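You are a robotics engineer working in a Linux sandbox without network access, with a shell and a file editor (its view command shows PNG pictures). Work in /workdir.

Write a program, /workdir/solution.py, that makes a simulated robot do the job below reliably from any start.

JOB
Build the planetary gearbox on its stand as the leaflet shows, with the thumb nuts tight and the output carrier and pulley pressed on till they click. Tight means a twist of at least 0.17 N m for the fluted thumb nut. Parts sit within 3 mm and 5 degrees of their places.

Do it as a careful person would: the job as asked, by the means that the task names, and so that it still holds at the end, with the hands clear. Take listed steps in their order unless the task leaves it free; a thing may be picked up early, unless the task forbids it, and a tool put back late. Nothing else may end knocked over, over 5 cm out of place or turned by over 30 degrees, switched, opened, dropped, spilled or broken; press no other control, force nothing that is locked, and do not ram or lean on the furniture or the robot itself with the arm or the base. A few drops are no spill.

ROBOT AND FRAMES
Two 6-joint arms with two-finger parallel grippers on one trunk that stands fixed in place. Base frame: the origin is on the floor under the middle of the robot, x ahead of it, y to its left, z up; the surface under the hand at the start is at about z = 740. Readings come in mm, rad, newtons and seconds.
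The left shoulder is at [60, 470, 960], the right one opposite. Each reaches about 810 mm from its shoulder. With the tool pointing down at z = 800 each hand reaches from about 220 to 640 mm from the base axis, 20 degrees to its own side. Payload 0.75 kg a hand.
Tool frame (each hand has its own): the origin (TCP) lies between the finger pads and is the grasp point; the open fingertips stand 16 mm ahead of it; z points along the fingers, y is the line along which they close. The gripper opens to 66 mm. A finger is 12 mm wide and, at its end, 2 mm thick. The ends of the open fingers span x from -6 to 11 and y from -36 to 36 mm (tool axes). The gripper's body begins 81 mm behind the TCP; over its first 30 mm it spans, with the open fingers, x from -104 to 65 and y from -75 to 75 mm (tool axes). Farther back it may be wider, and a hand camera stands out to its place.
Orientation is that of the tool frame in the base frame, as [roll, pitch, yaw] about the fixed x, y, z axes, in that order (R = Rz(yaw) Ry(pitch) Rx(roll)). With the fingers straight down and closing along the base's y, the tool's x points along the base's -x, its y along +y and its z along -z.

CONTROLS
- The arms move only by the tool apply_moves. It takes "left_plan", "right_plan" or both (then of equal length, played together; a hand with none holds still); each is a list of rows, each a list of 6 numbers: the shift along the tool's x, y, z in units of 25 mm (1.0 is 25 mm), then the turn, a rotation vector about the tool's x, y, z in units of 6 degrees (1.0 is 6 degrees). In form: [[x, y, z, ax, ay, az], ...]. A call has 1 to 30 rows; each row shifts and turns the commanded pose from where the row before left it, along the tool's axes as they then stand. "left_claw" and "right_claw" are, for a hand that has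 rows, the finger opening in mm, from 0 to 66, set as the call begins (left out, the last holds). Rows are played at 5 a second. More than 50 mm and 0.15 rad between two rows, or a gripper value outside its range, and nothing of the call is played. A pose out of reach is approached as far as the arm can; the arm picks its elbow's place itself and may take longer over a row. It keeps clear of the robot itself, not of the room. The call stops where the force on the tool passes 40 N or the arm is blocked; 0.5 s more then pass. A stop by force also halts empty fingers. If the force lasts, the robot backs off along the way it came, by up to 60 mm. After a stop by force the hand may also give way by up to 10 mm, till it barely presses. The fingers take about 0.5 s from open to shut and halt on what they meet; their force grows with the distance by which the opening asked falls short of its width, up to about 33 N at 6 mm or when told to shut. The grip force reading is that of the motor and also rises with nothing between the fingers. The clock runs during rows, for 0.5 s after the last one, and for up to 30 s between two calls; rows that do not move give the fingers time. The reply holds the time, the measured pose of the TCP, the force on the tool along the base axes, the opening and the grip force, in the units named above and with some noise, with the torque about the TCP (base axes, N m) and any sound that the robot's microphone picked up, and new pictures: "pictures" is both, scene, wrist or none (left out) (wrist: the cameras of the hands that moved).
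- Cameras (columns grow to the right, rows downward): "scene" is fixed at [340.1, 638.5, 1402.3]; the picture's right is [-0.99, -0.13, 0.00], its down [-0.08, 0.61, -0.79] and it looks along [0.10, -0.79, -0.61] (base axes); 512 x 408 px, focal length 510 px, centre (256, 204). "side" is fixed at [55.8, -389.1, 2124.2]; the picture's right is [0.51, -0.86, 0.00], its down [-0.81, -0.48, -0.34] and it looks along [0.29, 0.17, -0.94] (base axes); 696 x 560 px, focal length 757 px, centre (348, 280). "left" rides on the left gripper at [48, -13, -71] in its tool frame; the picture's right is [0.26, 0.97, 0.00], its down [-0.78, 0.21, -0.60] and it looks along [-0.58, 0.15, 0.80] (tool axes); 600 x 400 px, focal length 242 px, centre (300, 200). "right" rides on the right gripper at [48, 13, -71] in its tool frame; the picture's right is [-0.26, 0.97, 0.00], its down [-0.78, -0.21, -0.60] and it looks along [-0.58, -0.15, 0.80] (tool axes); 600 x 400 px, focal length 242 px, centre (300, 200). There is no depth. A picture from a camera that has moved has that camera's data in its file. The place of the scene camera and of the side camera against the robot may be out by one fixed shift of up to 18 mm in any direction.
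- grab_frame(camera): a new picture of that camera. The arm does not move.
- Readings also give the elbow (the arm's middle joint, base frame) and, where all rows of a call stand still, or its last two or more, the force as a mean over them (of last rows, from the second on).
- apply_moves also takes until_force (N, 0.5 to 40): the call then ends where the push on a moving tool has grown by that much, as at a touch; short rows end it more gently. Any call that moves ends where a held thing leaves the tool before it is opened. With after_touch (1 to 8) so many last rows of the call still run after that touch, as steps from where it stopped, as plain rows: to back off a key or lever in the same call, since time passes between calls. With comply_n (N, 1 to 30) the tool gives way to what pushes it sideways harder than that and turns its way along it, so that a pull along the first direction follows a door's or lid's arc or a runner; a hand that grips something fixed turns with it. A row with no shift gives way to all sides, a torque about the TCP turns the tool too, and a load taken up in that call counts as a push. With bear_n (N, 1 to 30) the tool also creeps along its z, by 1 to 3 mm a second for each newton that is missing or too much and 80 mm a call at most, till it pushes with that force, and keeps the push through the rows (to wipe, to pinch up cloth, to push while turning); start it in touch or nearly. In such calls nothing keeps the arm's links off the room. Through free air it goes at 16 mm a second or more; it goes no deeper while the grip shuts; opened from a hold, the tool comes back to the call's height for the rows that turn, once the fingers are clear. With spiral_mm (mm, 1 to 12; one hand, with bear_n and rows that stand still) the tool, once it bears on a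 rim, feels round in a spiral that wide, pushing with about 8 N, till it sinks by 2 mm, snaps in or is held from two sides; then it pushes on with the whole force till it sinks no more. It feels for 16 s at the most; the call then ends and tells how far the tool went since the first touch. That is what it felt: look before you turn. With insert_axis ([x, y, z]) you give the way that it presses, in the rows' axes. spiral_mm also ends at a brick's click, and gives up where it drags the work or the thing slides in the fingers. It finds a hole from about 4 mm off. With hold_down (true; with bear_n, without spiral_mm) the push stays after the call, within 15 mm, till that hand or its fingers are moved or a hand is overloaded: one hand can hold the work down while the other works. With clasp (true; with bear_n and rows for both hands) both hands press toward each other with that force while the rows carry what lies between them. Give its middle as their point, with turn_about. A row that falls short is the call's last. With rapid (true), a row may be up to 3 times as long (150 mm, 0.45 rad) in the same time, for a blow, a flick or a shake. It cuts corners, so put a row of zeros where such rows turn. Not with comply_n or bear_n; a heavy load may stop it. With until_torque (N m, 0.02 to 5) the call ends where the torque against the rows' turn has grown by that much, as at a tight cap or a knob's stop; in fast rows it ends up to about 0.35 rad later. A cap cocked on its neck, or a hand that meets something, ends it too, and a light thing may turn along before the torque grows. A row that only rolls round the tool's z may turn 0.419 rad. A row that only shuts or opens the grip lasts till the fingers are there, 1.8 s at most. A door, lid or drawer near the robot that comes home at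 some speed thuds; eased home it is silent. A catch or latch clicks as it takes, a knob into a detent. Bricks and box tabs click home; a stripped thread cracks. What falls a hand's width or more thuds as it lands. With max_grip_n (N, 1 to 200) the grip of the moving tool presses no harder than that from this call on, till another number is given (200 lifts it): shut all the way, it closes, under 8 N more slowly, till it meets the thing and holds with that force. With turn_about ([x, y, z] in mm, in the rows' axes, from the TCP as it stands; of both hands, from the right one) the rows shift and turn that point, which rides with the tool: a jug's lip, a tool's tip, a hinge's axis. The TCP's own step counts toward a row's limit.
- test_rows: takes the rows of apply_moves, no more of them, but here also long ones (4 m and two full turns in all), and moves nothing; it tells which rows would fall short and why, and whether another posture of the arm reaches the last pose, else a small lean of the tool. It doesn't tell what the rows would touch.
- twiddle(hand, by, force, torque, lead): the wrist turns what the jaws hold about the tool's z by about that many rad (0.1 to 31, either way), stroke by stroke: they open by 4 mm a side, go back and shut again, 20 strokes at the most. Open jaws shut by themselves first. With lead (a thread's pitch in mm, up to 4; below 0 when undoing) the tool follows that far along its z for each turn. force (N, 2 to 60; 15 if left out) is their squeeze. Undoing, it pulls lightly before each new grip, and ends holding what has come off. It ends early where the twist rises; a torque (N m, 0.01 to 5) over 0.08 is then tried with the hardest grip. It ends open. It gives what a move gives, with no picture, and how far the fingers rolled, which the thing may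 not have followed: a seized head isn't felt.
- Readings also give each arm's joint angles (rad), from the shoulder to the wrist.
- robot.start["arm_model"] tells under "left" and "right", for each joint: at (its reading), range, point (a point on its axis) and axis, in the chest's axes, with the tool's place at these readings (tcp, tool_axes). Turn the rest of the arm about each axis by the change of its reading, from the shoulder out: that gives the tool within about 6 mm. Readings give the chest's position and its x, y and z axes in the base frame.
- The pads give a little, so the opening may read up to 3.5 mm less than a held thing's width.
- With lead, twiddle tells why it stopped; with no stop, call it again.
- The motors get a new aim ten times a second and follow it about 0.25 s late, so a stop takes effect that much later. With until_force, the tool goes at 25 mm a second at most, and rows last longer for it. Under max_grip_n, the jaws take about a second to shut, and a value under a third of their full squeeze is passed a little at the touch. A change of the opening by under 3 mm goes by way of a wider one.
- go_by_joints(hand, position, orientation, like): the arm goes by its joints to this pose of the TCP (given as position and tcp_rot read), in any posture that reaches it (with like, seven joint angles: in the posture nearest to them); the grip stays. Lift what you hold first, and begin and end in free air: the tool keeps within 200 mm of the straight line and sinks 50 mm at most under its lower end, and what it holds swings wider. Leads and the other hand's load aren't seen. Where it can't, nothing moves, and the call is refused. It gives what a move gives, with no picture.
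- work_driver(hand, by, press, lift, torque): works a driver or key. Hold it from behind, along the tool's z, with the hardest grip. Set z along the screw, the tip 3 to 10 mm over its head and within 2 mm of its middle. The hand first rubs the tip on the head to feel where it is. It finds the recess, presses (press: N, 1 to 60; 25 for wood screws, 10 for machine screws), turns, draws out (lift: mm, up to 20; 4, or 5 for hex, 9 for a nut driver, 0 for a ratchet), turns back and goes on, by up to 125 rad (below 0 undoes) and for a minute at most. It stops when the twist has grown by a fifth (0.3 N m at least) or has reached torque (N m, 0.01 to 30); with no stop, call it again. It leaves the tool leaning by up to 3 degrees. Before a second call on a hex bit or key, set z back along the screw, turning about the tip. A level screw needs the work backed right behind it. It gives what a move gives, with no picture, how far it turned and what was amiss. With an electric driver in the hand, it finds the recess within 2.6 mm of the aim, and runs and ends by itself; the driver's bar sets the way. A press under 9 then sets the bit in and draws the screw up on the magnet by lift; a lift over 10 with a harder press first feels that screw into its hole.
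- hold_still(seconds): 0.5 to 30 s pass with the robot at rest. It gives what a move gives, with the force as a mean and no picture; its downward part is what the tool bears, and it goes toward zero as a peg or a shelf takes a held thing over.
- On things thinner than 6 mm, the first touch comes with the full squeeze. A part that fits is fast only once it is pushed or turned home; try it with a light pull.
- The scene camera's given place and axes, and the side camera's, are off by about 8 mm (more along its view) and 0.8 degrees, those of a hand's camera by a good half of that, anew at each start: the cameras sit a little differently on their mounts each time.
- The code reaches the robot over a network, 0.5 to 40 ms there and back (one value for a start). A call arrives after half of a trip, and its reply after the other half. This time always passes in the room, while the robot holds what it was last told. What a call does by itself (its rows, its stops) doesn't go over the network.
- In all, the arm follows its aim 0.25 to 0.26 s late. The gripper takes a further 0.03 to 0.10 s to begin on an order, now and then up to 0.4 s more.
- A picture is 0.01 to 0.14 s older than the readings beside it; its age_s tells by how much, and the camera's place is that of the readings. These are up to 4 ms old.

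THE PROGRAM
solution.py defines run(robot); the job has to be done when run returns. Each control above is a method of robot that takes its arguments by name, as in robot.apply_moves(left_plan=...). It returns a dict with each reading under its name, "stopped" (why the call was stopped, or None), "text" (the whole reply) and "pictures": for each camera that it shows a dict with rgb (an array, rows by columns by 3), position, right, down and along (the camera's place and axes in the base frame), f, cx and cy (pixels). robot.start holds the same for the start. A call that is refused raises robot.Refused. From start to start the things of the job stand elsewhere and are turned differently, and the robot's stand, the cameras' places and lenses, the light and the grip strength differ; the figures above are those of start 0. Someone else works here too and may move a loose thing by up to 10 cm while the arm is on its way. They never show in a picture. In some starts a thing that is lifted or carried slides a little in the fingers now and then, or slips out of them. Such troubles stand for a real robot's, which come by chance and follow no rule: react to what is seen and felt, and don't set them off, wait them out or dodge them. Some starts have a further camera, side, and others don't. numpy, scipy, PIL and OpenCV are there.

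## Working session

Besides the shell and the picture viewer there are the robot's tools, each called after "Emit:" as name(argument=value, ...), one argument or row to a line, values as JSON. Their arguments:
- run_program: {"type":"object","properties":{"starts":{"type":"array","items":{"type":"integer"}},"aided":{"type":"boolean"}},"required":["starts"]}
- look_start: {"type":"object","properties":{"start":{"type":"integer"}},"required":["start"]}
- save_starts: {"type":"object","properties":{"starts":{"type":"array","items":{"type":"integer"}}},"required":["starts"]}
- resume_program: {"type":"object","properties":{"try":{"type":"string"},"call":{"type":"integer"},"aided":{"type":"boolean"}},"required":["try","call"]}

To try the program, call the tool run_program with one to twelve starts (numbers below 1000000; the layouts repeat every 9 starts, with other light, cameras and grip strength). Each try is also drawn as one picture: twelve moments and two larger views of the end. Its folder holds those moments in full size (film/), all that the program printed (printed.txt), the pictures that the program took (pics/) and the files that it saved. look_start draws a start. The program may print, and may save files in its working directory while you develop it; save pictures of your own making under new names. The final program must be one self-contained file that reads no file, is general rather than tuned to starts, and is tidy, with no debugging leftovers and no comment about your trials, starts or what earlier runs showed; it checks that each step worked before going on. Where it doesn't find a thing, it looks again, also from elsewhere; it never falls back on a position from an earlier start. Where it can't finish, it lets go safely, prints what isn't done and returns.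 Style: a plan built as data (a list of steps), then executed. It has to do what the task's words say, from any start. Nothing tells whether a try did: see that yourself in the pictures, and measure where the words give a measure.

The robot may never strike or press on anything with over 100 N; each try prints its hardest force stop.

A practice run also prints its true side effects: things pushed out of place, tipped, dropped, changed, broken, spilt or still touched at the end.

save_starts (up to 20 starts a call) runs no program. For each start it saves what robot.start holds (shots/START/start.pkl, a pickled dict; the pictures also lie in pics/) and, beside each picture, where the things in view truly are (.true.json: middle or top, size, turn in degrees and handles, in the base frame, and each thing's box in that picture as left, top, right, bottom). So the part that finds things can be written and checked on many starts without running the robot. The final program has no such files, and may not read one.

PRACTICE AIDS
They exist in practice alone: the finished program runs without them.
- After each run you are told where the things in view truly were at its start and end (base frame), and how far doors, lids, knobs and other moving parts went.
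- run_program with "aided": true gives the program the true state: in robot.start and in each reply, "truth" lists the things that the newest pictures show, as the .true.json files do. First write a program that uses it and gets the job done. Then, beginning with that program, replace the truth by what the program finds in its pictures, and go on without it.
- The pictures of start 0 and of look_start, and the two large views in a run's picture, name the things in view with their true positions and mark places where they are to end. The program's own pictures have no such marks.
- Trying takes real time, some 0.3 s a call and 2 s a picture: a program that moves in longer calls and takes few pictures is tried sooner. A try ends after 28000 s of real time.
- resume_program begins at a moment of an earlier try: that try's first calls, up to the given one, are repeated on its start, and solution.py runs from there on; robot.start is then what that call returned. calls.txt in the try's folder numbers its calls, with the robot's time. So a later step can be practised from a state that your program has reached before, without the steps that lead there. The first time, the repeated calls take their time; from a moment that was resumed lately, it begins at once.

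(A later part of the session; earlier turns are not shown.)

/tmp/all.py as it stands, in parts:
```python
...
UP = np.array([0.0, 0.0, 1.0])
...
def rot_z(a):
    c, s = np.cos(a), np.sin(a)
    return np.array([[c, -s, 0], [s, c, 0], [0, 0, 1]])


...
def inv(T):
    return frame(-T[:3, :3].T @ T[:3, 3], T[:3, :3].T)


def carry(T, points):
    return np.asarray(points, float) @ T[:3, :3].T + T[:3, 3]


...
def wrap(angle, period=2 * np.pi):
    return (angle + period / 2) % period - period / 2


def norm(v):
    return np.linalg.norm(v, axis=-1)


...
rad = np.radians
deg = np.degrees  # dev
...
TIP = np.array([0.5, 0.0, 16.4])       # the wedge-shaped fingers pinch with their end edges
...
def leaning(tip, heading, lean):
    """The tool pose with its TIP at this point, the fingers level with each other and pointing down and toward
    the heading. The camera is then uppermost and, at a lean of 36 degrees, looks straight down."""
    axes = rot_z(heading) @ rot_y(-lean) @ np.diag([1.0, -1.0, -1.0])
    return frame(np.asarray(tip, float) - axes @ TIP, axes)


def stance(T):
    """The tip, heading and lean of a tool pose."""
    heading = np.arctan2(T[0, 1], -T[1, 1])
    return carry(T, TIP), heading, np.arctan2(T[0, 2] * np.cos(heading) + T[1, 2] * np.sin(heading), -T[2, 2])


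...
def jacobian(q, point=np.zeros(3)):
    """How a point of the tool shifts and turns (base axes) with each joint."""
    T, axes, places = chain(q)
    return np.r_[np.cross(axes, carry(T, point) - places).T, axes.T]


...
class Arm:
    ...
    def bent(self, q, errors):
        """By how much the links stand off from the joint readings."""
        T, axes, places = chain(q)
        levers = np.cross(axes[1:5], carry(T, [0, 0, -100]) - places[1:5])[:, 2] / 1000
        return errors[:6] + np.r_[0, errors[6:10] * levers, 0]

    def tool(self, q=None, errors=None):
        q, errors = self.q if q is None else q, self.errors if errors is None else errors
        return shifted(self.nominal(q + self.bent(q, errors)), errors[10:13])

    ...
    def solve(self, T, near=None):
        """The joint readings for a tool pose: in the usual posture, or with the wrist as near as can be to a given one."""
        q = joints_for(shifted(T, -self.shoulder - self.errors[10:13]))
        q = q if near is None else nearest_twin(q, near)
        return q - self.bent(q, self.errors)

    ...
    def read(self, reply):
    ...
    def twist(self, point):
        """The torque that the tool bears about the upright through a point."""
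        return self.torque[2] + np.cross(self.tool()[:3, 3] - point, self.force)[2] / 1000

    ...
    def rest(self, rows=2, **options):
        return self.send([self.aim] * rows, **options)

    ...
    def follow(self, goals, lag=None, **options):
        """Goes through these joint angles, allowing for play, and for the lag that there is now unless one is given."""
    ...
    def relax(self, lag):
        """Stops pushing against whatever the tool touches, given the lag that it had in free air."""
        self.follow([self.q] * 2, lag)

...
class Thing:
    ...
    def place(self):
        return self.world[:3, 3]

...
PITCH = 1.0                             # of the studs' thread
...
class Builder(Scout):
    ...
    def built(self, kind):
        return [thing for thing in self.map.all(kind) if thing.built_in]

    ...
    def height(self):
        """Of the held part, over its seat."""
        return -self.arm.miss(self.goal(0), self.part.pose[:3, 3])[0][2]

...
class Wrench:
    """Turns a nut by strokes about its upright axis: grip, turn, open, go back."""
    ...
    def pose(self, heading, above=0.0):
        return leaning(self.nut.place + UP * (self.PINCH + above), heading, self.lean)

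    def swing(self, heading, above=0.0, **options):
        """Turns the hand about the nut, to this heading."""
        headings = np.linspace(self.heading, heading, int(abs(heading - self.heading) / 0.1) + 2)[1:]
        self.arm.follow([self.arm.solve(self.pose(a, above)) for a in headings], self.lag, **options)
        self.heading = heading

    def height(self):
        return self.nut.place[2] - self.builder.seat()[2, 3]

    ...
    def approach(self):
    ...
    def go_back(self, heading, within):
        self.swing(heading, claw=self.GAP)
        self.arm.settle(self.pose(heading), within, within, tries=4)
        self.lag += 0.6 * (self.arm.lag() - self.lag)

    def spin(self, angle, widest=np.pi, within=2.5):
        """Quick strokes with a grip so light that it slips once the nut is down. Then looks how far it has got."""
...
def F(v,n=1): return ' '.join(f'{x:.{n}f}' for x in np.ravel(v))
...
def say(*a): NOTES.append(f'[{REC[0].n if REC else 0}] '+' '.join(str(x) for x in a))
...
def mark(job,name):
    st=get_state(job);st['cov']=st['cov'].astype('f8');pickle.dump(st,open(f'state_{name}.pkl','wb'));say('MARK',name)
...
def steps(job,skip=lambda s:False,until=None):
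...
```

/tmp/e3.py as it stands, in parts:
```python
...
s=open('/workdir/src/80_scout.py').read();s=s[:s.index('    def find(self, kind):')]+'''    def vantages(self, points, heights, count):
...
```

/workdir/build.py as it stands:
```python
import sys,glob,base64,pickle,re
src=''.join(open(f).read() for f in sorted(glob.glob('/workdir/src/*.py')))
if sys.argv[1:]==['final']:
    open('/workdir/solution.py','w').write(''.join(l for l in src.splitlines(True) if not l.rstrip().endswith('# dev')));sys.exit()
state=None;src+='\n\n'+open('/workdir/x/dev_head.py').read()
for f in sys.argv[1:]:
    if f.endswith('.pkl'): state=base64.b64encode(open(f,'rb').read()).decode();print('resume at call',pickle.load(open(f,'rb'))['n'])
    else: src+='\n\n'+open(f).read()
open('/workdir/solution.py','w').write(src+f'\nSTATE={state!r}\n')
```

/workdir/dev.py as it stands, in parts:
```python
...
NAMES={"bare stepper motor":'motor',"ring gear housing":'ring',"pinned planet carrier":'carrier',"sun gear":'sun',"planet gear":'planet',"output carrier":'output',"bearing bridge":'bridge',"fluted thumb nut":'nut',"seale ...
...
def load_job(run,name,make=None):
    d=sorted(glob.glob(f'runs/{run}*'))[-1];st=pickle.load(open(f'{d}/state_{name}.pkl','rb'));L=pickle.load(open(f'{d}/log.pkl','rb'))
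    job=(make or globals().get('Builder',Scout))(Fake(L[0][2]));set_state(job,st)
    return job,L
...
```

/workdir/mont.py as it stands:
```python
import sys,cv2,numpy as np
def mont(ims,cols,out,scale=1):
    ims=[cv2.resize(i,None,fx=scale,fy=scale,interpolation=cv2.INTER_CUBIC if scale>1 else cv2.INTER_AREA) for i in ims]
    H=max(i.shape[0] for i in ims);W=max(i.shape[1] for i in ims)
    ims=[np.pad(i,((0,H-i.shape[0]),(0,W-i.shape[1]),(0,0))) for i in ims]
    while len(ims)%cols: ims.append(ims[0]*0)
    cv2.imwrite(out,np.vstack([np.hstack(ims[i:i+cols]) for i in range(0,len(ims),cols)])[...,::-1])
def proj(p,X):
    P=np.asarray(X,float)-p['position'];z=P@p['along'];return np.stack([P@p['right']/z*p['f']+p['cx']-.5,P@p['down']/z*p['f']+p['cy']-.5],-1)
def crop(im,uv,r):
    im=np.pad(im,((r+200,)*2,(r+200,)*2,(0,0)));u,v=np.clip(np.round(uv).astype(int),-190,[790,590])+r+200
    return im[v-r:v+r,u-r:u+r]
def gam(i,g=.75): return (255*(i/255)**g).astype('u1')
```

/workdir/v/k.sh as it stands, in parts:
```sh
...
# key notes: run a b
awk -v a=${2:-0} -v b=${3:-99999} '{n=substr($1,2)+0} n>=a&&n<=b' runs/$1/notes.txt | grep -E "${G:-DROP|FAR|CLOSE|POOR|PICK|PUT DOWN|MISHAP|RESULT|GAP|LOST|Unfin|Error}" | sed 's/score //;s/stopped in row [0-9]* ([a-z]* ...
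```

```bash
cd /workdir && cat > v/tw.py <<'E'
from dev import *
run,mk,off=sys.argv[1],sys.argv[2],int(sys.argv[3])
job,L=load_job(run,mk);nut=max(job.built('nut'),key=lambda t:t.slot.start)
def rows(a,b,side='right'):
    arm=job.arms[side=='right']
    for n in range(a,b+1):
        k,kw,o=L[n-1-off];arm.read(o)
        w=np.r_[arm.force,1000*arm.torque];tau=jacobian(arm.q).T@w
        qt=arm.q+arm.bent(arm.q,arm.errors);T=arm.tool();p=carry(inv(T),nut.place+6*UP)
        w2=np.linalg.solve(jacobian(qt,p).T,tau)
        ts=[t for t in o.get('truth',[]) if NAMES.get(t['name'])=='nut' and norm(np.array(t['centre'][:2])-nut.place[:2])<25]
        h=stance(T)[1];d=rot_z(-h)@(carry(T,TIP)-nut.place)
        yield n,'pictures' in kw,arm.twist(nut.place),w2,tau,ts[0]['yaw'] if ts else None,h,d,arm.gap
if __name__=='__main__':
  print(deg(job.arms[1].errors[:10]))
  for ab in sys.argv[4:]:
    a,b=map(int,ab.split('-'));print()
    for n,pic,tw,w2,tau,y,h,d,g in rows(a,b):
        print(n,'P' if pic else ' ',f'{tw:5.2f} {w2[5]/1000:5.2f} | F',F(rot_z(-h)@w2[:3]),'| M',F(rot_z(-h)@w2[3:]/1000,2),'| tau',F(tau/1000,2),f'| h {deg(h):.1f} d',F(d),g,y or '')
E
./py v/tw.py 040_start100 exp0 513 781-790 936-947 1078-1089
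```

```text
[-0.37 -0.45  0.23  2.07  0.57  1.66 -0.13  0.34  0.84  0.18]

781   -0.09 -0.11 | F -3.3 3.2 0.7 | M -0.08 -0.06 -0.11 | tau 0.35 -0.02 0.51 -0.02 0.63 0.01 | h 73.9 d -0.6 -0.3 6.3 29.9 47.0
782 P -0.11 -0.13 | F -3.0 3.2 0.6 | M -0.08 -0.08 -0.13 | tau 0.45 0.01 0.49 0.01 0.60 0.02 | h 73.9 d -0.6 -0.3 6.2 29.9 47.0
783    0.10  0.12 | F 5.1 -5.2 -1.3 | M 0.03 0.08 0.12 | tau -0.91 0.12 -0.84 -0.05 -1.08 -0.03 | h 71.3 d -0.7 -0.5 2.4 29.9 47.0
784    0.11  0.13 | F 5.5 -5.0 -1.5 | M 0.08 0.11 0.13 | tau -0.82 0.31 -0.79 -0.03 -1.00 -0.01 | h 69.1 d -1.3 -0.8 2.7 29.9 47.0
785    0.10  0.12 | F 5.2 -4.5 -2.2 | M 0.09 0.06 0.12 | tau -0.84 0.85 -0.45 -0.06 -0.88 0.01 | h 67.0 d -1.0 -1.3 3.1 29.9 47.0
786    0.10  0.11 | F 5.8 -4.2 -1.8 | M 0.07 0.04 0.11 | tau -0.66 0.50 -0.74 0.02 -0.90 0.00 | h 65.0 d -0.3 -0.2 2.7 29.9 47.0
787    0.12  0.13 | F 5.8 -4.3 -1.4 | M 0.05 0.09 0.13 | tau -0.90 0.24 -0.92 -0.01 -0.93 -0.02 | h 62.6 d -0.8 -1.4 2.6 29.9 47.0
788    0.09  0.09 | F 5.4 -3.6 -1.7 | M 0.12 0.04 0.09 | tau -0.74 0.55 -0.66 0.05 -0.74 0.05 | h 60.3 d -0.7 -1.4 2.9 29.9 47.0
789    0.12  0.14 | F 5.3 -3.3 -3.1 | M 0.11 0.04 0.14 | tau -0.73 1.58 -0.02 -0.09 -0.54 0.00 | h 58.0 d -1.2 -1.5 3.2 29.9 47.0
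790    0.07  0.08 | F 6.1 -3.7 -1.8 | M 0.07 0.10 0.08 | tau -1.06 0.57 -0.78 -0.02 -0.82 0.02 | h 55.7 d -0.6 -2.1 3.6 29.9 47.0

936    0.33  0.33 | F 3.3 -3.5 1.4 | M 0.07 0.07 0.33 | tau -0.39 -1.50 -1.45 0.18 -0.67 -0.15 | h 72.4 d 0.3 0.0 5.1 22.7 -118.0
937    0.39  0.40 | F 5.1 -5.8 -0.4 | M 0.10 0.09 0.40 | tau -1.09 -0.50 -1.29 -0.03 -1.02 -0.18 | h 70.1 d 0.2 0.1 5.1 22.7 -119.0
938 P  0.22  0.22 | F 5.3 -4.5 -1.2 | M 0.01 0.04 0.22 | tau -0.46 0.02 -0.94 -0.00 -0.93 -0.13 | h 70.0 d 0.1 0.1 5.1 22.7 -119.0
939    0.31  0.30 | F 2.6 -3.3 0.7 | M -0.04 -0.04 0.30 | tau -0.80 -1.08 -1.25 0.01 -0.68 -0.22 | h 68.1 d 0.2 0.0 5.0 22.7 -119.0
940    0.38  0.38 | F 5.1 -4.6 -0.0 | M 0.13 0.09 0.38 | tau -0.77 -0.64 -1.34 0.06 -0.81 -0.14 | h 65.7 d -0.2 -0.1 5.2 22.5 -119.0
941 P  0.22  0.22 | F 4.3 -3.8 -0.7 | M 0.10 0.08 0.22 | tau -0.71 -0.08 -0.86 0.01 -0.70 -0.06 | h 65.6 d -0.1 -0.2 5.3 22.5 -119.0
942    0.34  0.34 | F 0.6 -2.4 0.7 | M 0.13 0.04 0.34 | tau -0.99 -0.63 -0.62 -0.06 -0.23 -0.12 | h 63.3 d -0.5 -0.1 4.9 22.5 -119.0
943    0.27  0.27 | F 1.3 -2.2 -0.3 | M 0.15 0.06 0.27 | tau -0.80 0.05 -0.28 -0.06 -0.19 -0.06 | h 61.2 d -0.4 -0.0 5.0 22.5 -119.0
944 P  0.10  0.11 | F 0.7 -1.2 -1.4 | M 0.04 0.02 0.11 | tau -0.50 0.90 0.36 -0.16 -0.05 -0.04 | h 60.7 d -0.2 -0.0 5.3 22.5 -119.0
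945    0.22  0.21 | F 2.3 -2.0 0.2 | M 0.11 0.05 0.21 | tau -0.53 -0.43 -0.70 0.03 -0.34 -0.05 | h 58.6 d 0.3 -0.0 5.1 22.5 -119.0
946    0.23  0.22 | F 4.4 -1.3 -0.5 | M 0.16 0.08 0.22 | tau 0.42 -0.07 -0.74 0.16 -0.28 -0.02 | h 56.6 d 0.4 0.1 5.1 22.7 -120.0
947 P  0.07  0.07 | F 4.3 -2.2 -1.4 | M -0.00 0.10 0.07 | tau -0.36 0.48 -0.48 -0.05 -0.50 -0.05 | h 56.5 d 0.4 0.0 5.3 22.7 -120.0

1078    0.20  0.21 | F 5.9 -4.6 -0.8 | M 0.01 0.15 0.21 | tau -0.31 -0.20 -1.08 0.00 -0.95 -0.12 | h 69.7 d 1.7 -0.1 2.5 22.9 -126.0
1079 P -0.01  0.00 | F 4.2 -2.7 -2.4 | M -0.12 -0.06 0.00 | tau -0.02 1.00 -0.13 -0.10 -0.69 -0.09 | h 69.7 d 1.7 0.1 2.6 22.9 -126.0
1080    0.25  0.27 | F 7.7 -6.5 -2.4 | M 0.13 0.04 0.27 | tau -0.95 0.59 -1.03 0.00 -1.25 -0.06 | h 67.7 d 1.5 0.1 2.5 22.9 -127.0
1081    0.27  0.28 | F 6.2 -4.2 -2.0 | M 0.09 0.16 0.28 | tau -0.24 0.72 -0.60 -0.06 -0.70 -0.10 | h 65.7 d 1.4 -0.2 2.3 22.9 -128.0
1082 P  0.19  0.20 | F 7.1 -5.0 -2.6 | M 0.05 0.13 0.20 | tau -0.54 0.91 -0.69 -0.09 -0.97 -0.09 | h 65.6 d 1.3 -0.0 2.3 22.9 -129.0
1083    0.25  0.26 | F 6.9 -5.2 -2.2 | M 0.13 0.01 0.26 | tau -0.89 0.62 -0.90 0.01 -0.98 -0.05 | h 63.4 d 1.2 -0.0 2.2 22.9 -130.0
1084    0.23  0.23 | F 6.7 -3.4 -2.0 | M -0.01 0.02 0.23 | tau -0.03 0.56 -0.83 -0.02 -0.75 -0.15 | h 61.2 d 1.0 -0.0 2.4 22.7 -131.0
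1085 P  0.10  0.11 | F 5.0 -2.7 -3.1 | M -0.09 0.01 0.11 | tau -0.20 1.52 0.01 -0.19 -0.53 -0.13 | h 61.1 d 1.1 -0.0 2.4 22.7 -131.0
1086    0.25  0.25 | F 3.3 -3.3 -0.6 | M 0.01 0.01 0.25 | tau -1.08 -0.13 -0.79 -0.12 -0.62 -0.14 | h 59.0 d 1.0 -0.1 2.3 22.7 -133.0
1087    0.33  0.34 | F 1.9 -1.3 -1.8 | M 0.17 -0.02 0.34 | tau -0.07 1.06 0.29 -0.05 0.09 -0.09 | h 56.6 d 1.3 -0.1 2.6 22.7 -135.0
1088 P  0.23  0.25 | F 1.8 -1.9 -1.9 | M 0.08 0.08 0.25 | tau -0.65 1.15 0.34 -0.19 -0.04 -0.09 | h 56.5 d 1.1 -0.0 2.5 22.7 -135.0
1089    0.16  0.17 | F 5.4 -2.2 -3.3 | M 0.20 -0.10 0.17 | tau -0.10 1.61 0.02 0.09 -0.35 0.05 | h 56.3 d 1.0 0.0 2.6 22.7 -135.0
```

```bash
cd /workdir && ./py - <<'E'
from dev import *
job,L=load_job('040_start100','exp0')
for n in (937,938,939,940,941,1078,1079):
    k,kw,o=L[n-1-513];print(n,o['clock'],{a:b for a,b in o.items() if a.startswith('right') and ('force' in a or 'torque' in a or 'joint' in a)},np.round(kw['right_plan'],3).tolist())
print(L[938-514][2]['text'][:1200])
E
```

```text
937 1312.0 {'right_contact_force': [7.1, 2.8, -0.5], 'right_torque': [0.0, 0.05, 0.32], 'right_gripper_force': 24.1, 'right_joint angles': [0.506, 1.093, 0.0, 0.716, 0.754, 0.77, 1.963], "right joints allow a turn about the tool's z of": [1.047, -5.061]} [[0.011, -0.026, -0.005, -0.28, -0.003, 0.235]]
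938 1312.9 {'right_contact_force': [6.5, 3.0, -1.5], 'right_mean force': [5.99, 3.38, -1.24], 'right_torque': [0.01, -0.04, 0.16], 'right_gripper_force': 23.9, 'right_joint angles': [0.506, 1.091, 0.0, 0.719, 0.752, 0.768, 1.965], "right joints allow a turn about the tool's z of": [1.047, -5.061]} [[0.0, 0.0, 0.0, 0.0, 0.0, 0.0], [0.0, 0.0, 0.0, 0.0, 0.0, 0.0]]
939 1313.6 {'right_contact_force': [4.0, 1.1, 0.7], 'right_torque': [0.07, -0.09, 0.27], 'right_gripper_force': 23.5, 'right_joint angles': [0.513, 1.068, 0.0, 0.77, 0.756, 0.717, 1.972], "right joints allow a turn about the tool's z of": [1.047, -5.061]} [[0.011, -0.025, -0.005, -0.28, -0.003, 0.236]]
940 1314.3 {'right_contact_force': [6.2, 2.7, -0.1], 'right_torque': [0.02, 0.1, 0.32], 'right_gripper_force': 24.2, 'right_joint angles': [0.522, 1.045, 0.0, 0.812, 0.749, 0.674, 2.005], "right joints allow a turn about the tool's z of": [1.047, -5.061]} [[-0.005, -0.016, -0.006, -0.291, -0.023, 0.206]]
941 1315.3 {'right_contact_force': [5.3, 3.4, -1.5], 'right_mean force': [5.21, 2.34, -0.75], 'right_torque': [0.0, 0.07, 0.17], 'right_gripper_force': 24.2, 'right_joint angles': [0.522, 1.045, 0.0, 0.813, 0.747, 0.672, 2.009], "right joints allow a turn about the tool's z of": [1.047, -5.061]} [[0.0, 0.0, 0.0, 0.0, 0.0, 0.0], [0.0, 0.0, 0.0, 0.0, 0.0, 0.0]]
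1078 1442.6 {'right_contact_force': [6.3, 3.9, -0.9], 'right_torque': [-0.1, 0.01, 0.15], 'right_gripper_force': 24.0, 'right_joint angles': [0.508, 1.1, 0.0, 0.71, 0.752, 0.763, 1.972], "right joints allow a turn about the tool's z of": [1.047, -5.061]} [[0.022, -0.027, -0.006, -0.273, 0.01, 0.249]]
1079 1443.5 {'right_contact_force': [4.3, 3.7, -3.0], 'right_mean force': [3.91, 2.96, -2.49], 'right_torque': [0.02, -0.17, -0.04], 'right_gripper_force': 24.3, 'right_joint angles': [0.51, 1.1, 0.0, 0.71, 0.749, 0.763, 1.976], "right joints allow a turn about the tool's z of": [1.047, -5.061]} [[0.0, 0.0, 0.0, 0.0, 0.0, 0.0], [0.0, 0.0, 0.0, 0.0, 0.0, 0.0]]
clock: 1312.9
left_position: [336.7, 329.0, 924.4]
left_tcp_rot: [3.072, -0.757, 0.052]
left_contact_force: [-0.1, 0.2, 0.6]
left_mean force: [-0.15, -0.25, -0.01]
left_torque: [-0.04, -0.02, 0.02]
left_finger_gap: 13.9
left_gripper_force: 0.0
left_joint angles: [0.768, -0.311, 0.0, 2.587, -1.133, 0.525, -1.431]
left_elbow: [34.9, 493.9, 1264.0]
right_position: [626.7, -47.4, 841.9]
right_tcp_rot: [3.046, -0.841, 1.321]
right_contact_force: [6.5, 3.0, -1.5]
right_mean force: [5.99, 3.38, -1.24]
right_torque: [0.01, -0.04, 0.16]
right_finger_gap: 22.7
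right_gripper_force: 23.9
right_joint angles: [0.506, 1.091, 0.0, 0.719, 0.752, 0.768, 1.965]
right_elbow: [316.9, -328.1, 1046.1]
right joints allow a turn about the tool's z of: [1.047, -5.061]
chest position: [-0.0, 0.1, 959.9]
chest axes: [[1.0, 0.0, 0.0], [0.0, 1.0, 0.0], [0.0, 0.0, 1.0]]
```

```bash
cd /workdir && cat > x/t.py <<'E'
def true_yaw(w):
    w.arm.rest(rows=1,pictures='wrist');ts=[t for t in w.arm.reply.get('truth',[]) if NAMES.get(t['name'])=='nut' and norm(np.array(t['centre'][:2])-w.nut.place[:2])<25]
    if ts: w.yaw=w.yaw+deg(wrap(rad(ts[0]['yaw']-w.yaw)))
    return f"{w.yaw:.0f}" if ts else '?'
Wrench.along=0.0;Wrench.up=0.0;Wrench.yaw=0.0
def _pose(self,heading,above=0.0):
    return leaning(self.nut.place+UP*(self.PINCH+above+self.up)+rot_z(heading)@[self.along,0,0],heading,self.lean)
Wrench.pose=_pose
def stepped(self,claw,back=False,pics=True):
    a,b=(self.last,self.first) if back else (self.first,self.last)
    self.go_back(a,within=1.0);self.arm.rest(claw=claw);o=[f'{self.arm.twist(self.nut.place):.2f}']
    if pics: o[-1]+='@'+true_yaw(self)
    for heading in np.linspace(a,b,int(abs(a-b)/rad(2.5))+2)[1:]:
        self.swing(heading);o.append(f'{self.arm.twist(self.nut.place):.2f}')
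        if pics: o[-1]+='@'+true_yaw(self)+f'/{self.arm.twist(self.nut.place):.2f}'
    self.arm.relax(self.lag);self.arm.rest(claw=self.GAP)
    say('EXP',claw,'back'*back,self.along,self.up,*o,'end',true_yaw(self))
def cont(self,claw,limit):
    self.go_back(self.first,within=1.0);self.arm.rest(claw=claw)
    hs=np.linspace(self.first,self.last,int((self.first-self.last)/rad(1.5))+2)[1:]
    done=self.arm.follow([self.arm.solve(self.pose(a)) for a in hs],self.lag,until_torque=limit)
    h=stance(self.arm.tool())[1];self.heading=h;tw=self.arm.twist(self.nut.place)
    self.arm.relax(self.lag);self.arm.rest(claw=self.GAP)
    say('EXP cont',claw,self.along,self.up,f'limit {limit:.2f} hit {not done} h {deg(h):.0f} tw {tw:.2f} end',true_yaw(self));return not done
def _screw(self):
    self.approach()
    self.spin(rad(100), widest=rad(24), within=1.0)
    for _ in range(10):
        before = self.height()
        if before < 0.6: break
        self.spin(2 * np.pi * min(before - 0.3, 1.5) / PITCH)
    mark(self.builder,'exp0');true_yaw(self)
    stepped(self,self.GAP);stepped(self,self.GAP,True,False);cont(self,self.GAP,0.03);cont(self,0,0.03)
    for _ in range(12):
        if self.yaw<-65: break
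        cont(self,0,0.06)
    for self.along,self.up in ((0,0),(0,0),(0,0),(0,0),(2.5,-1.5),(2.5,-1.5),(2.5,0)): stepped(self,0)
    for k in range(9):
        self.along,self.up=((2.5,-1.5),(0,0),(-2.5,-1.5))[k%3]
        stepped(self,0,True,k<4)
        if self.yaw>-80: break
    limit=0.05
    for k in range(22):
        self.along,self.up=((0,0),(2.5,-1.5))[k%2]
        limit+=0.04*cont(self,0,limit)
Wrench.screw_down=_screw
def main(job): steps(job,until=lambda s:s==('fit','nut',1))
E
./py build.py x/t.py runs/039_start100/state_nut0_fit.pkl
```

```text
resume at call 513
```

Emit:
resume_program(
  try="039_start100",
  call=513,
  aided=true,
)

```text
start 100: the program ran to its end; ended at 1783 s after 845 calls; force stops 0; side effects: none; picture: runs/041_start100/film.png
truly, at the start (base frame, mm): sun gear middle [466.0, -68.0, 749.0], turned -94.0 degrees; bare stepper motor middle [391.0, 6.0, 771.0], turned -89.0 degrees; ring gear housing middle [695.0, 153.0, 751.0], turned -89.0 degrees; pinned planet carrier middle [466.0, 134.0, 755.0], turned -54.0 degrees; bearing bridge middle [657.0, -191.0, 758.0], turned -79.0 degrees; sealed bearing middle [734.0, -298.0, 744.0], turned -114.0 degrees; spacer collar middle [619.0, -384.0, 744.0], turned -124.0 degrees; planet gear middle [470.0, -130.0, 749.0], turned 84.0 degrees; planet gear middle [384.0, -215.0, 749.0], turned 109.0 degrees; planet gear middle [558.0, -133.0, 749.0], turned 38.0 degrees; planet gear middle [527.0, -227.0, 749.0], turned 108.0 degrees; output carrier middle [633.0, -305.0, 765.0], turned -61.0 degrees; belt pulley middle [495.0, -365.0, 748.0], turned -61.0 degrees; fluted thumb nut middle [747.0, -395.0, 748.0], turned -66.0 degrees; fluted thumb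 nut middle [628.0, -449.0, 748.0], turned -123.0 degrees; fluted thumb nut middle [443.0, -391.0, 748.0], turned -114.0 degrees
truly, at the end (base frame, mm): bare stepper motor middle [585.0, -40.0, 777.0], turned -90.0 degrees; ring gear housing middle [592.0, -40.0, 795.0], turned -90.0 degrees; pinned planet carrier middle [585.0, -40.0, 805.0], turned -90.0 degrees; bearing bridge middle [597.0, -39.0, 823.0], turned -90.0 degrees; sealed bearing middle [734.0, -298.0, 744.0], turned -114.0 degrees; spacer collar middle [619.0, -384.0, 744.0], turned -124.0 degrees; planet gear middle [585.0, -16.0, 804.0], turned 44.0 degrees; planet gear middle [561.0, -40.0, 804.0], turned 134.0 degrees; planet gear middle [609.0, -40.0, 804.0], turned 44.0 degrees; planet gear middle [585.0, -64.0, 804.0], turned 136.0 degrees; output carrier middle [585.0, -40.0, 839.0], turned 0.0 degrees; belt pulley middle [495.0, -365.0, 748.0], turned -61.0 degrees; fluted thumb nut middle [747.0, -395.0, 748.0], turned -66.0 degrees; fluted thumb nut middle [628.0, -449.0, 748.0], turned -123.0 degrees; fluted thumb nut middle [635.0, -40.0, 839.0], turned -136.0 degrees; silicone spacer middle [510.0, 355.0, 749.0], turned -90.0 degrees
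```

```bash
cd /workdir; grep -h "EXP\|Err\|STOP" runs/041_start100/notes.txt | sed 's/stopped in row//;s/(right hand): //;s/; the commanded.*//' | cut -c1-200 | awk '!/STOP/ || n++<3' | head -70
```

```text
[781] EXP 30.0  0.0 0.0 -0.06@147 0.12@147/0.16 0.16@147/0.15 0.08@147/0.11 0.08@147/-0.02 0.10@147/0.10 0.10@147/-0.05 0.10@147/0.11 0.12@147/0.05 end 147
[795] EXP 30.0 back 0.0 0.0 -0.05 -0.04 -0.07 -0.08 -0.07 -0.07 -0.06 -0.07 -0.06 end 147
[801] EXP cont 30.0 0.0 0.0 limit 0.03 hit False h 56 tw 0.06 end 147
[804] STOP right  3 the torque grew by the amount asked
[807] EXP cont 0 0.0 0.0 limit 0.03 hit True h 73 tw -0.15 end 147
[814] STOP right  8 the torque grew by the amount asked
[817] EXP cont 0 0.0 0.0 limit 0.06 hit True h 64 tw -0.07 end 127
[823] STOP right  3 the torque grew by the amount asked
[826] EXP cont 0 0.0 0.0 limit 0.06 hit True h 72 tw -0.14 end 126
[834] EXP cont 0 0.0 0.0 limit 0.06 hit True h 68 tw -0.18 end 120
[844] EXP cont 0 0.0 0.0 limit 0.06 hit True h 70 tw -0.15 end 115
[854] EXP cont 0 0.0 0.0 limit 0.06 hit False h 56 tw 0.13 end 96
[861] EXP cont 0 0.0 0.0 limit 0.06 hit False h 55 tw 0.09 end 77
[867] EXP cont 0 0.0 0.0 limit 0.06 hit False h 56 tw 0.08 end 60
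[873] EXP cont 0 0.0 0.0 limit 0.06 hit False h 56 tw 0.10 end 41
[879] EXP cont 0 0.0 0.0 limit 0.06 hit False h 56 tw 0.08 end 23
[885] EXP cont 0 0.0 0.0 limit 0.06 hit False h 56 tw 0.09 end 3
[892] EXP cont 0 0.0 0.0 limit 0.06 hit False h 56 tw 0.10 end -15
[898] EXP cont 0 0.0 0.0 limit 0.06 hit False h 56 tw 0.09 end -33
[920] EXP 0  0 0 -0.04@-34 0.15@-37/0.13 0.10@-39/0.12 0.17@-41/0.15 0.10@-43/0.09 0.13@-45/0.12 0.08@-47/0.15 0.13@-50/0.06 0.13@-51/0.14 end -51
[942] EXP 0  0 0 -0.06@-52 0.15@-54/0.15 0.14@-56/0.13 0.13@-59/0.07 0.13@-61/0.15 0.15@-63/0.10 0.14@-65/0.06 0.13@-67/0.11 0.13@-70/0.09 end -70
[964] EXP 0  0 0 0.00@-70 0.16@-72/0.11 0.09@-74/0.12 0.17@-76/0.10 0.16@-78/0.15 0.19@-81/0.14 0.18@-83/0.18 0.16@-85/0.13 0.16@-87/0.11 end -87
[986] EXP 0  0 0 -0.18@-87 0.21@-89/0.17 0.21@-91/0.15 0.21@-93/0.14 0.22@-95/0.13 0.20@-97/0.18 0.22@-99/0.15 0.26@-102/0.13 0.25@-104/0.16 end -104
[1008] EXP 0  2.5 -1.5 -0.05@-104 0.31@-105/0.13 0.27@-106/0.07 0.32@-106/0.01 0.29@-107/0.18 0.25@-109/0.11 0.33@-111/0.15 0.33@-112/0.17 0.36@-114/0.12 end -114
[1030] EXP 0  2.5 -1.5 -0.08@-114 0.46@-114/0.14 0.39@-116/0.35 0.38@-117/0.27 0.37@-117/0.19 0.28@-117/0.21 0.24@-117/0.19 0.24@-117/0.09 0.27@-118/0.17 end -118
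[1052] EXP 0  2.5 0 0.03@-118 0.15@-118/0.10 0.36@-118/0.22 0.26@-118/0.17 0.29@-118/0.17 0.24@-119/0.16 0.26@-119/0.08 0.26@-119/0.18 0.14@-119/0.14 end -119
[1078] EXP 0 back 2.5 -1.5 -0.14@-119 -0.31@-118/-0.14 -0.28@-118/-0.12 -0.22@-118/-0.15 -0.23@-118/-0.12 -0.32@-118/-0.20 -0.37@-117/-0.10 -0.36@-117/-0.14 -0.39@-116/-0.18 end -116
[1103] EXP 0 back 0 0 -0.01@-116 -0.24@-116/-0.18 -0.21@-116/-0.10 -0.26@-115/-0.23 -0.28@-115/-0.16 -0.22@-115/-0.14 -0.22@-115/-0.13 -0.24@-114/-0.13 -0.24@-114/-0.18 end -114
[1126] EXP 0 back -2.5 -1.5 0.00@-114 -0.19@-114/-0.12 -0.26@-114/-0.11 -0.29@-114/-0.03 -0.34@-113/-0.18 -0.31@-112/-0.22 -0.31@-111/-0.10 -0.26@-111/-0.16 -0.20@-111/-0.15 end -111
[1149] EXP 0 back 2.5 -1.5 -0.01@-111 -0.23@-111/-0.12 -0.11@-110/-0.14 -0.28@-108/-0.14 -0.24@-106/-0.11 -0.26@-104/-0.13 -0.24@-101/-0.14 -0.16@-100/-0.16 -0.17@-97/-0.11 end -97
[1162] EXP 0 back 0 0 0.05 -0.15 -0.14 -0.16 -0.13 -0.21 -0.16 -0.18 -0.19 end -80
[1175] EXP 0 back -2.5 -1.5 0.09 -0.16 -0.14 -0.12 -0.14 -0.18 -0.13 -0.17 -0.16 end -64
[1185] EXP cont 0 0 0 limit 0.05 hit False h 56 tw 0.11 end -82
[1195] EXP cont 0 2.5 -1.5 limit 0.05 hit True h 73 tw -0.18 end -83
[1203] EXP cont 0 0 0 limit 0.09 hit True h 73 tw -0.20 end -84
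[1212] EXP cont 0 2.5 -1.5 limit 0.13 hit False h 56 tw 0.17 end -101
[1219] EXP cont 0 0 0 limit 0.13 hit True h 62 tw -0.16 end -109
[1225] EXP cont 0 2.5 -1.5 limit 0.17 hit False h 57 tw 0.18 end -113
[1232] EXP cont 0 0 0 limit 0.17 hit True h 73 tw -0.22 end -113
[1242] EXP cont 0 2.5 -1.5 limit 0.21 hit True h 69 tw -0.19 end -118
[1252] EXP cont 0 0 0 limit 0.25 hit False h 57 tw 0.26 end -131
[1260] EXP cont 0 2.5 -1.5 limit 0.25 hit False h 56 tw 0.40 end -132
[1269] EXP cont 0 0 0 limit 0.25 hit False h 57 tw 0.32 end -132
[1279] EXP cont 0 2.5 -1.5 limit 0.25 hit False h 56 tw 0.25 end -132
[1285] EXP cont 0 0 0 limit 0.25 hit False h 56 tw 0.25 end -132
[1291] EXP cont 0 2.5 -1.5 limit 0.25 hit False h 57 tw 0.36 end -132
[1301] EXP cont 0 0 0 limit 0.25 hit False h 56 tw 0.21 end -132
[1309] EXP cont 0 2.5 -1.5 limit 0.25 hit False h 56 tw 0.29 end -133
[1316] EXP cont 0 0 0 limit 0.25 hit False h 56 tw 0.32 end -133
[1322] EXP cont 0 2.5 -1.5 limit 0.25 hit False h 56 tw 0.32 end -133
[1332] EXP cont 0 0 0 limit 0.25 hit False h 56 tw 0.26 end -133
[1340] EXP cont 0 2.5 -1.5 limit 0.25 hit False h 57 tw 0.29 end -134
[1350] EXP cont 0 0 0 limit 0.25 hit False h 56 tw 0.18 end -136
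[1356] EXP cont 0 2.5 -1.5 limit 0.25 hit True h 70 tw -0.17 end -136
```

```bash
cd /workdir && ./py - <<'E'
import glob,pickle
o=[]
for d in sorted(glob.glob('runs/03[6789]_start*')):
    L=pickle.load(open(d+'/log.pkl','rb'));g=sorted(r.get('right_gripper_force',0) for k,kw,r in L if r.get('right_finger_gap',0)>15);o.append((round(g[-15],1),d.split('start')[1]))
print(*sorted(o))
E
grep -h "found carrier\|found output\|forget" runs/039_start105/notes.txt | head; grep -h "look" runs/039_start105/notes.txt | awk '{n=substr($1,2)+0} n<297' | grep -o "^\[[0-9]*\]\|car:[0-9./]*" | tr '\n' ' ' | sed 's/\(\[[0-9]*\] \)*\(\[[0-9]*\] car\)/\2/g' | cut -c1-600; echo; ./py - <<'E'
import glob,re,collections,numpy as np
R=collections.defaultdict(list)
for d in sorted(glob.glob('runs/03[79]_start*')):
    ls=open(d+'/notes.txt').read().split('\n');allsh=[]
    for i,l in enumerate(ls):
        w=l.split()
        if len(w)>3 and w[1]=='look': allsh+=[float(x) for x in re.findall(r':(0\.[4-9]\d)/',l)]
        if len(w)>3 and w[1]=='PICK':
            k=w[2][:3];s=[]
            for m in ls[i+1:i+14]:
                if ' look ' in m and '*' not in m:
                    x=[float(v) for v in re.findall(k+r':([\d.]+)/',m)]
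                    if x: s.append(max(x))
                if 'held' in m or 'MISHAP' in m or 'GAP' in m: break
            if len(s)>2: R[w[2]].append((round(max(s)/np.mean(allsh[-60:]),2),d[-3:]))
for k,v in R.items(): print(k,len(v),sorted(v)[:4],np.median([x for x,_ in v]))
E
```

```text
(0.1, '48') (0.2, '40') (0.2, '43') (0.2, '49') (0.2, '8') (20.5, '102') (21.8, '1') (22.4, '42') (22.5, '108') (22.5, '27') (24.4, '100') (24.5, '101') (25.4, '47') (26.5, '107') (28.4, '35') (28.5, '46') (28.6, '34') (30.3, '44') (30.4, '32') (30.5, '29') (31.1, '2') (31.5, '28') (32.4, '104') (32.5, '45') (32.9, '3') (33.1, '7') (33.2, '4') (33.2, '41') (33.2, '6') (33.3, '0') (33.3, '39') (33.3, '5') (33.4, '106') (33.4, '109') (33.4, '3') (33.4, '33') (33.4, '36') (33.5, '103') (33.5, '105') (33.5, '110') (33.5, '111') (33.5, '30') (33.5, '31') (33.5, '37') (33.5, '38')
[22] found carrier 588.8 -310.3 740.0 29.8 0.53
[126] forget motor 468.6 21.3 740.1
[200] forget ring 441.6 -3.0 740.7
[296] forget carrier 587.9 -309.5 740.4
[299] found output 587.8 -309.3 740.0 29.3 0.75
[22] car:0.44/1.5 [22] car:0.50/1.5 [22] car:0.48/1.4 [22] car:0.47/2.2 [25] car:0.48/1.4 [27] car:0.73/2.2 [33] car:0.53/1.1 [38] car:0.46/1.9 [41] car:0.44/1.5 [43] car:0.47/1.7 [46] car:0.49/1.7 [49] car:0.46/3.5 [51] car:0.56/2.7 [60] car:0.48/1.1 [71] car:0.46/2.9 [89] car:0.52/0.6 [96] car:0.47/1.6 [98] car:0.57/1.7 [102] car:0.48/1.1 [111] car:0.65/0.3 [113] car:0.47/0.8 [115] car:0.40/2.3 [188] car:0.52/2.2 [210] car:0.45/1.6 [241] car:0.50/1.4 [284] car:0.51/0.9 [286] car:0.59/1.0 [289] car:0.52/1.4 [293] car:0.46/1.2 

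motor 30 [(np.float64(0.85), 't32'), (np.float64(0.89), 't32'), (np.float64(0.95), 't29'), (np.float64(0.99), '110')] 1.08
ring 37 [(np.float64(0.91), '107'), (np.float64(0.91), 't29'), (np.float64(0.94), '104'), (np.float64(0.94), 't27')] 1.02
carrier 25 [(np.float64(0.84), '105'), (np.float64(0.97), '101'), (np.float64(1.01), '108'), (np.float64(1.01), 't31')] 1.05
sun 24 [(np.float64(0.85), 't35'), (np.float64(0.91), 't32'), (np.float64(0.92), 't27'), (np.float64(0.93), 't29')] 1.03
planet 96 [(np.float64(0.96), '107'), (np.float64(0.97), '107'), (np.float64(0.97), 't31'), (np.float64(0.97), 't32')] 1.0350000000000001
output 24 [(np.float64(1.0), '100'), (np.float64(1.0), '103'), (np.float64(1.0), '107'), (np.float64(1.01), '109')] 1.0350000000000001
bridge 24 [(np.float64(0.95), 'rt3'), (np.float64(0.96), 't27'), (np.float64(0.98), '111'), (np.float64(0.99), '110')] 1.01
nut 74 [(np.float64(0.82), 't32'), (np.float64(0.88), 't35'), (np.float64(0.97), 't34'), (np.float64(0.98), '110')] 1.07
bearing 27 [(np.float64(0.93), 't32'), (np.float64(1.08), '100'), (np.float64(1.08), '101'), (np.float64(1.08), '103')] 1.11
collar 24 [(np.float64(0.99), 't27'), (np.float64(1.01), 't29'), (np.float64(1.01), 't37'), (np.float64(1.03), '104')] 1.06
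pulley 23 [(np.float64(0.82), 't37'), (np.float64(0.87), 't29'), (np.float64(0.88), '106'), (np.float64(0.89), 't34')] 0.95
```

```bash
cd /workdir && ls src && wc -l src/* && cat v/ed.py && grep -n "class \|^def \|    def " src/90_builder* | head -120
```

```text
10_geometry.py
20_shapes.py
25_parts.py
30_vision.py
40_gripper.py
50_arm.py
60_map.py
65_finding.py
67_locating.py
70_planner.py
80_scout.py
90_builder.py
   110 src/10_geometry.py
   166 src/20_shapes.py
    63 src/25_parts.py
   184 src/30_vision.py
    98 src/40_gripper.py
   283 src/50_arm.py
   161 src/60_map.py
   161 src/65_finding.py
   131 src/67_locating.py
   228 src/70_planner.py
   286 src/80_scout.py
   592 src/90_builder.py
  2463 total
def _p(f): return f if '/' in f else f'/workdir/src/{f}.py'
def sub(f,a,b,n=1):
    f=_p(f);s=open(f).read();assert s.count(a)>=1,(f,a);open(f,'w').write(s.replace(a,b,n))
def between(f,a,b,new):
    f=_p(f);s=open(f).read();i=s.index(a);j=s.index(b,i);open(f,'w').write(s[:i]+new+s[j:])
13:class Builder(Scout):
16:    def __init__(self, robot):
25:    def fitting(self):
28:    def built(self, kind):
31:    def seat(self):
35:        def on(kind, yaw=0.0, radius=0.0, angle=0.0):
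39:        def angle_of(kind, period):
55:    def goal(self, height, aside=(0, 0), yaw=0.0):
60:    def height(self):
64:    def ways(self):
68:    def choose_turn(self):
73:        def merit(yaw):
87:    def holding(self):
90:    def feel(self):
95:    def glance(self):
106:    def watch(self):
110:    def take(self, fair):
136:    def reach_for(self, way, terrain):
143:        def make_sure():
161:    def lift(self, way, terrain):
184:    def choose_place(self):
210:    def put_down(self):
235:    def release(self):
242:    def hover(self):
257:    def lower(self):
282:    def steer(self, goal, gain, down, free=False):
292:    def clicked(self):
295:    def press(self):
306:    def square_up(self):
324:    def tamp(self):
339:    def let_go(self):
358:    def resting_place(self):
362:    def in_place(self):
366:    def at_home(self):
372:    def recover(self, regrip):
389:    def bring_home(self):
402:    def fit(self, kind, number=0):
423:    def tighten(self, kind, number):
443:    def inspect(self):
454:    def withdraw(self):
465:class Wrench:
469:    def __init__(self, builder):
478:    def pose(self, heading, above=0.0):
481:    def swing(self, heading, above=0.0, **options):
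487:    def height(self):
490:    def look(self):
494:    def approach(self):
505:    def go_back(self, heading, within):
510:    def spin(self, angle, widest=np.pi, within=2.5):
524:    def slow_stroke(self, claw, enough=np.inf):
539:    def screw_down(self):
581:def run(robot):
```

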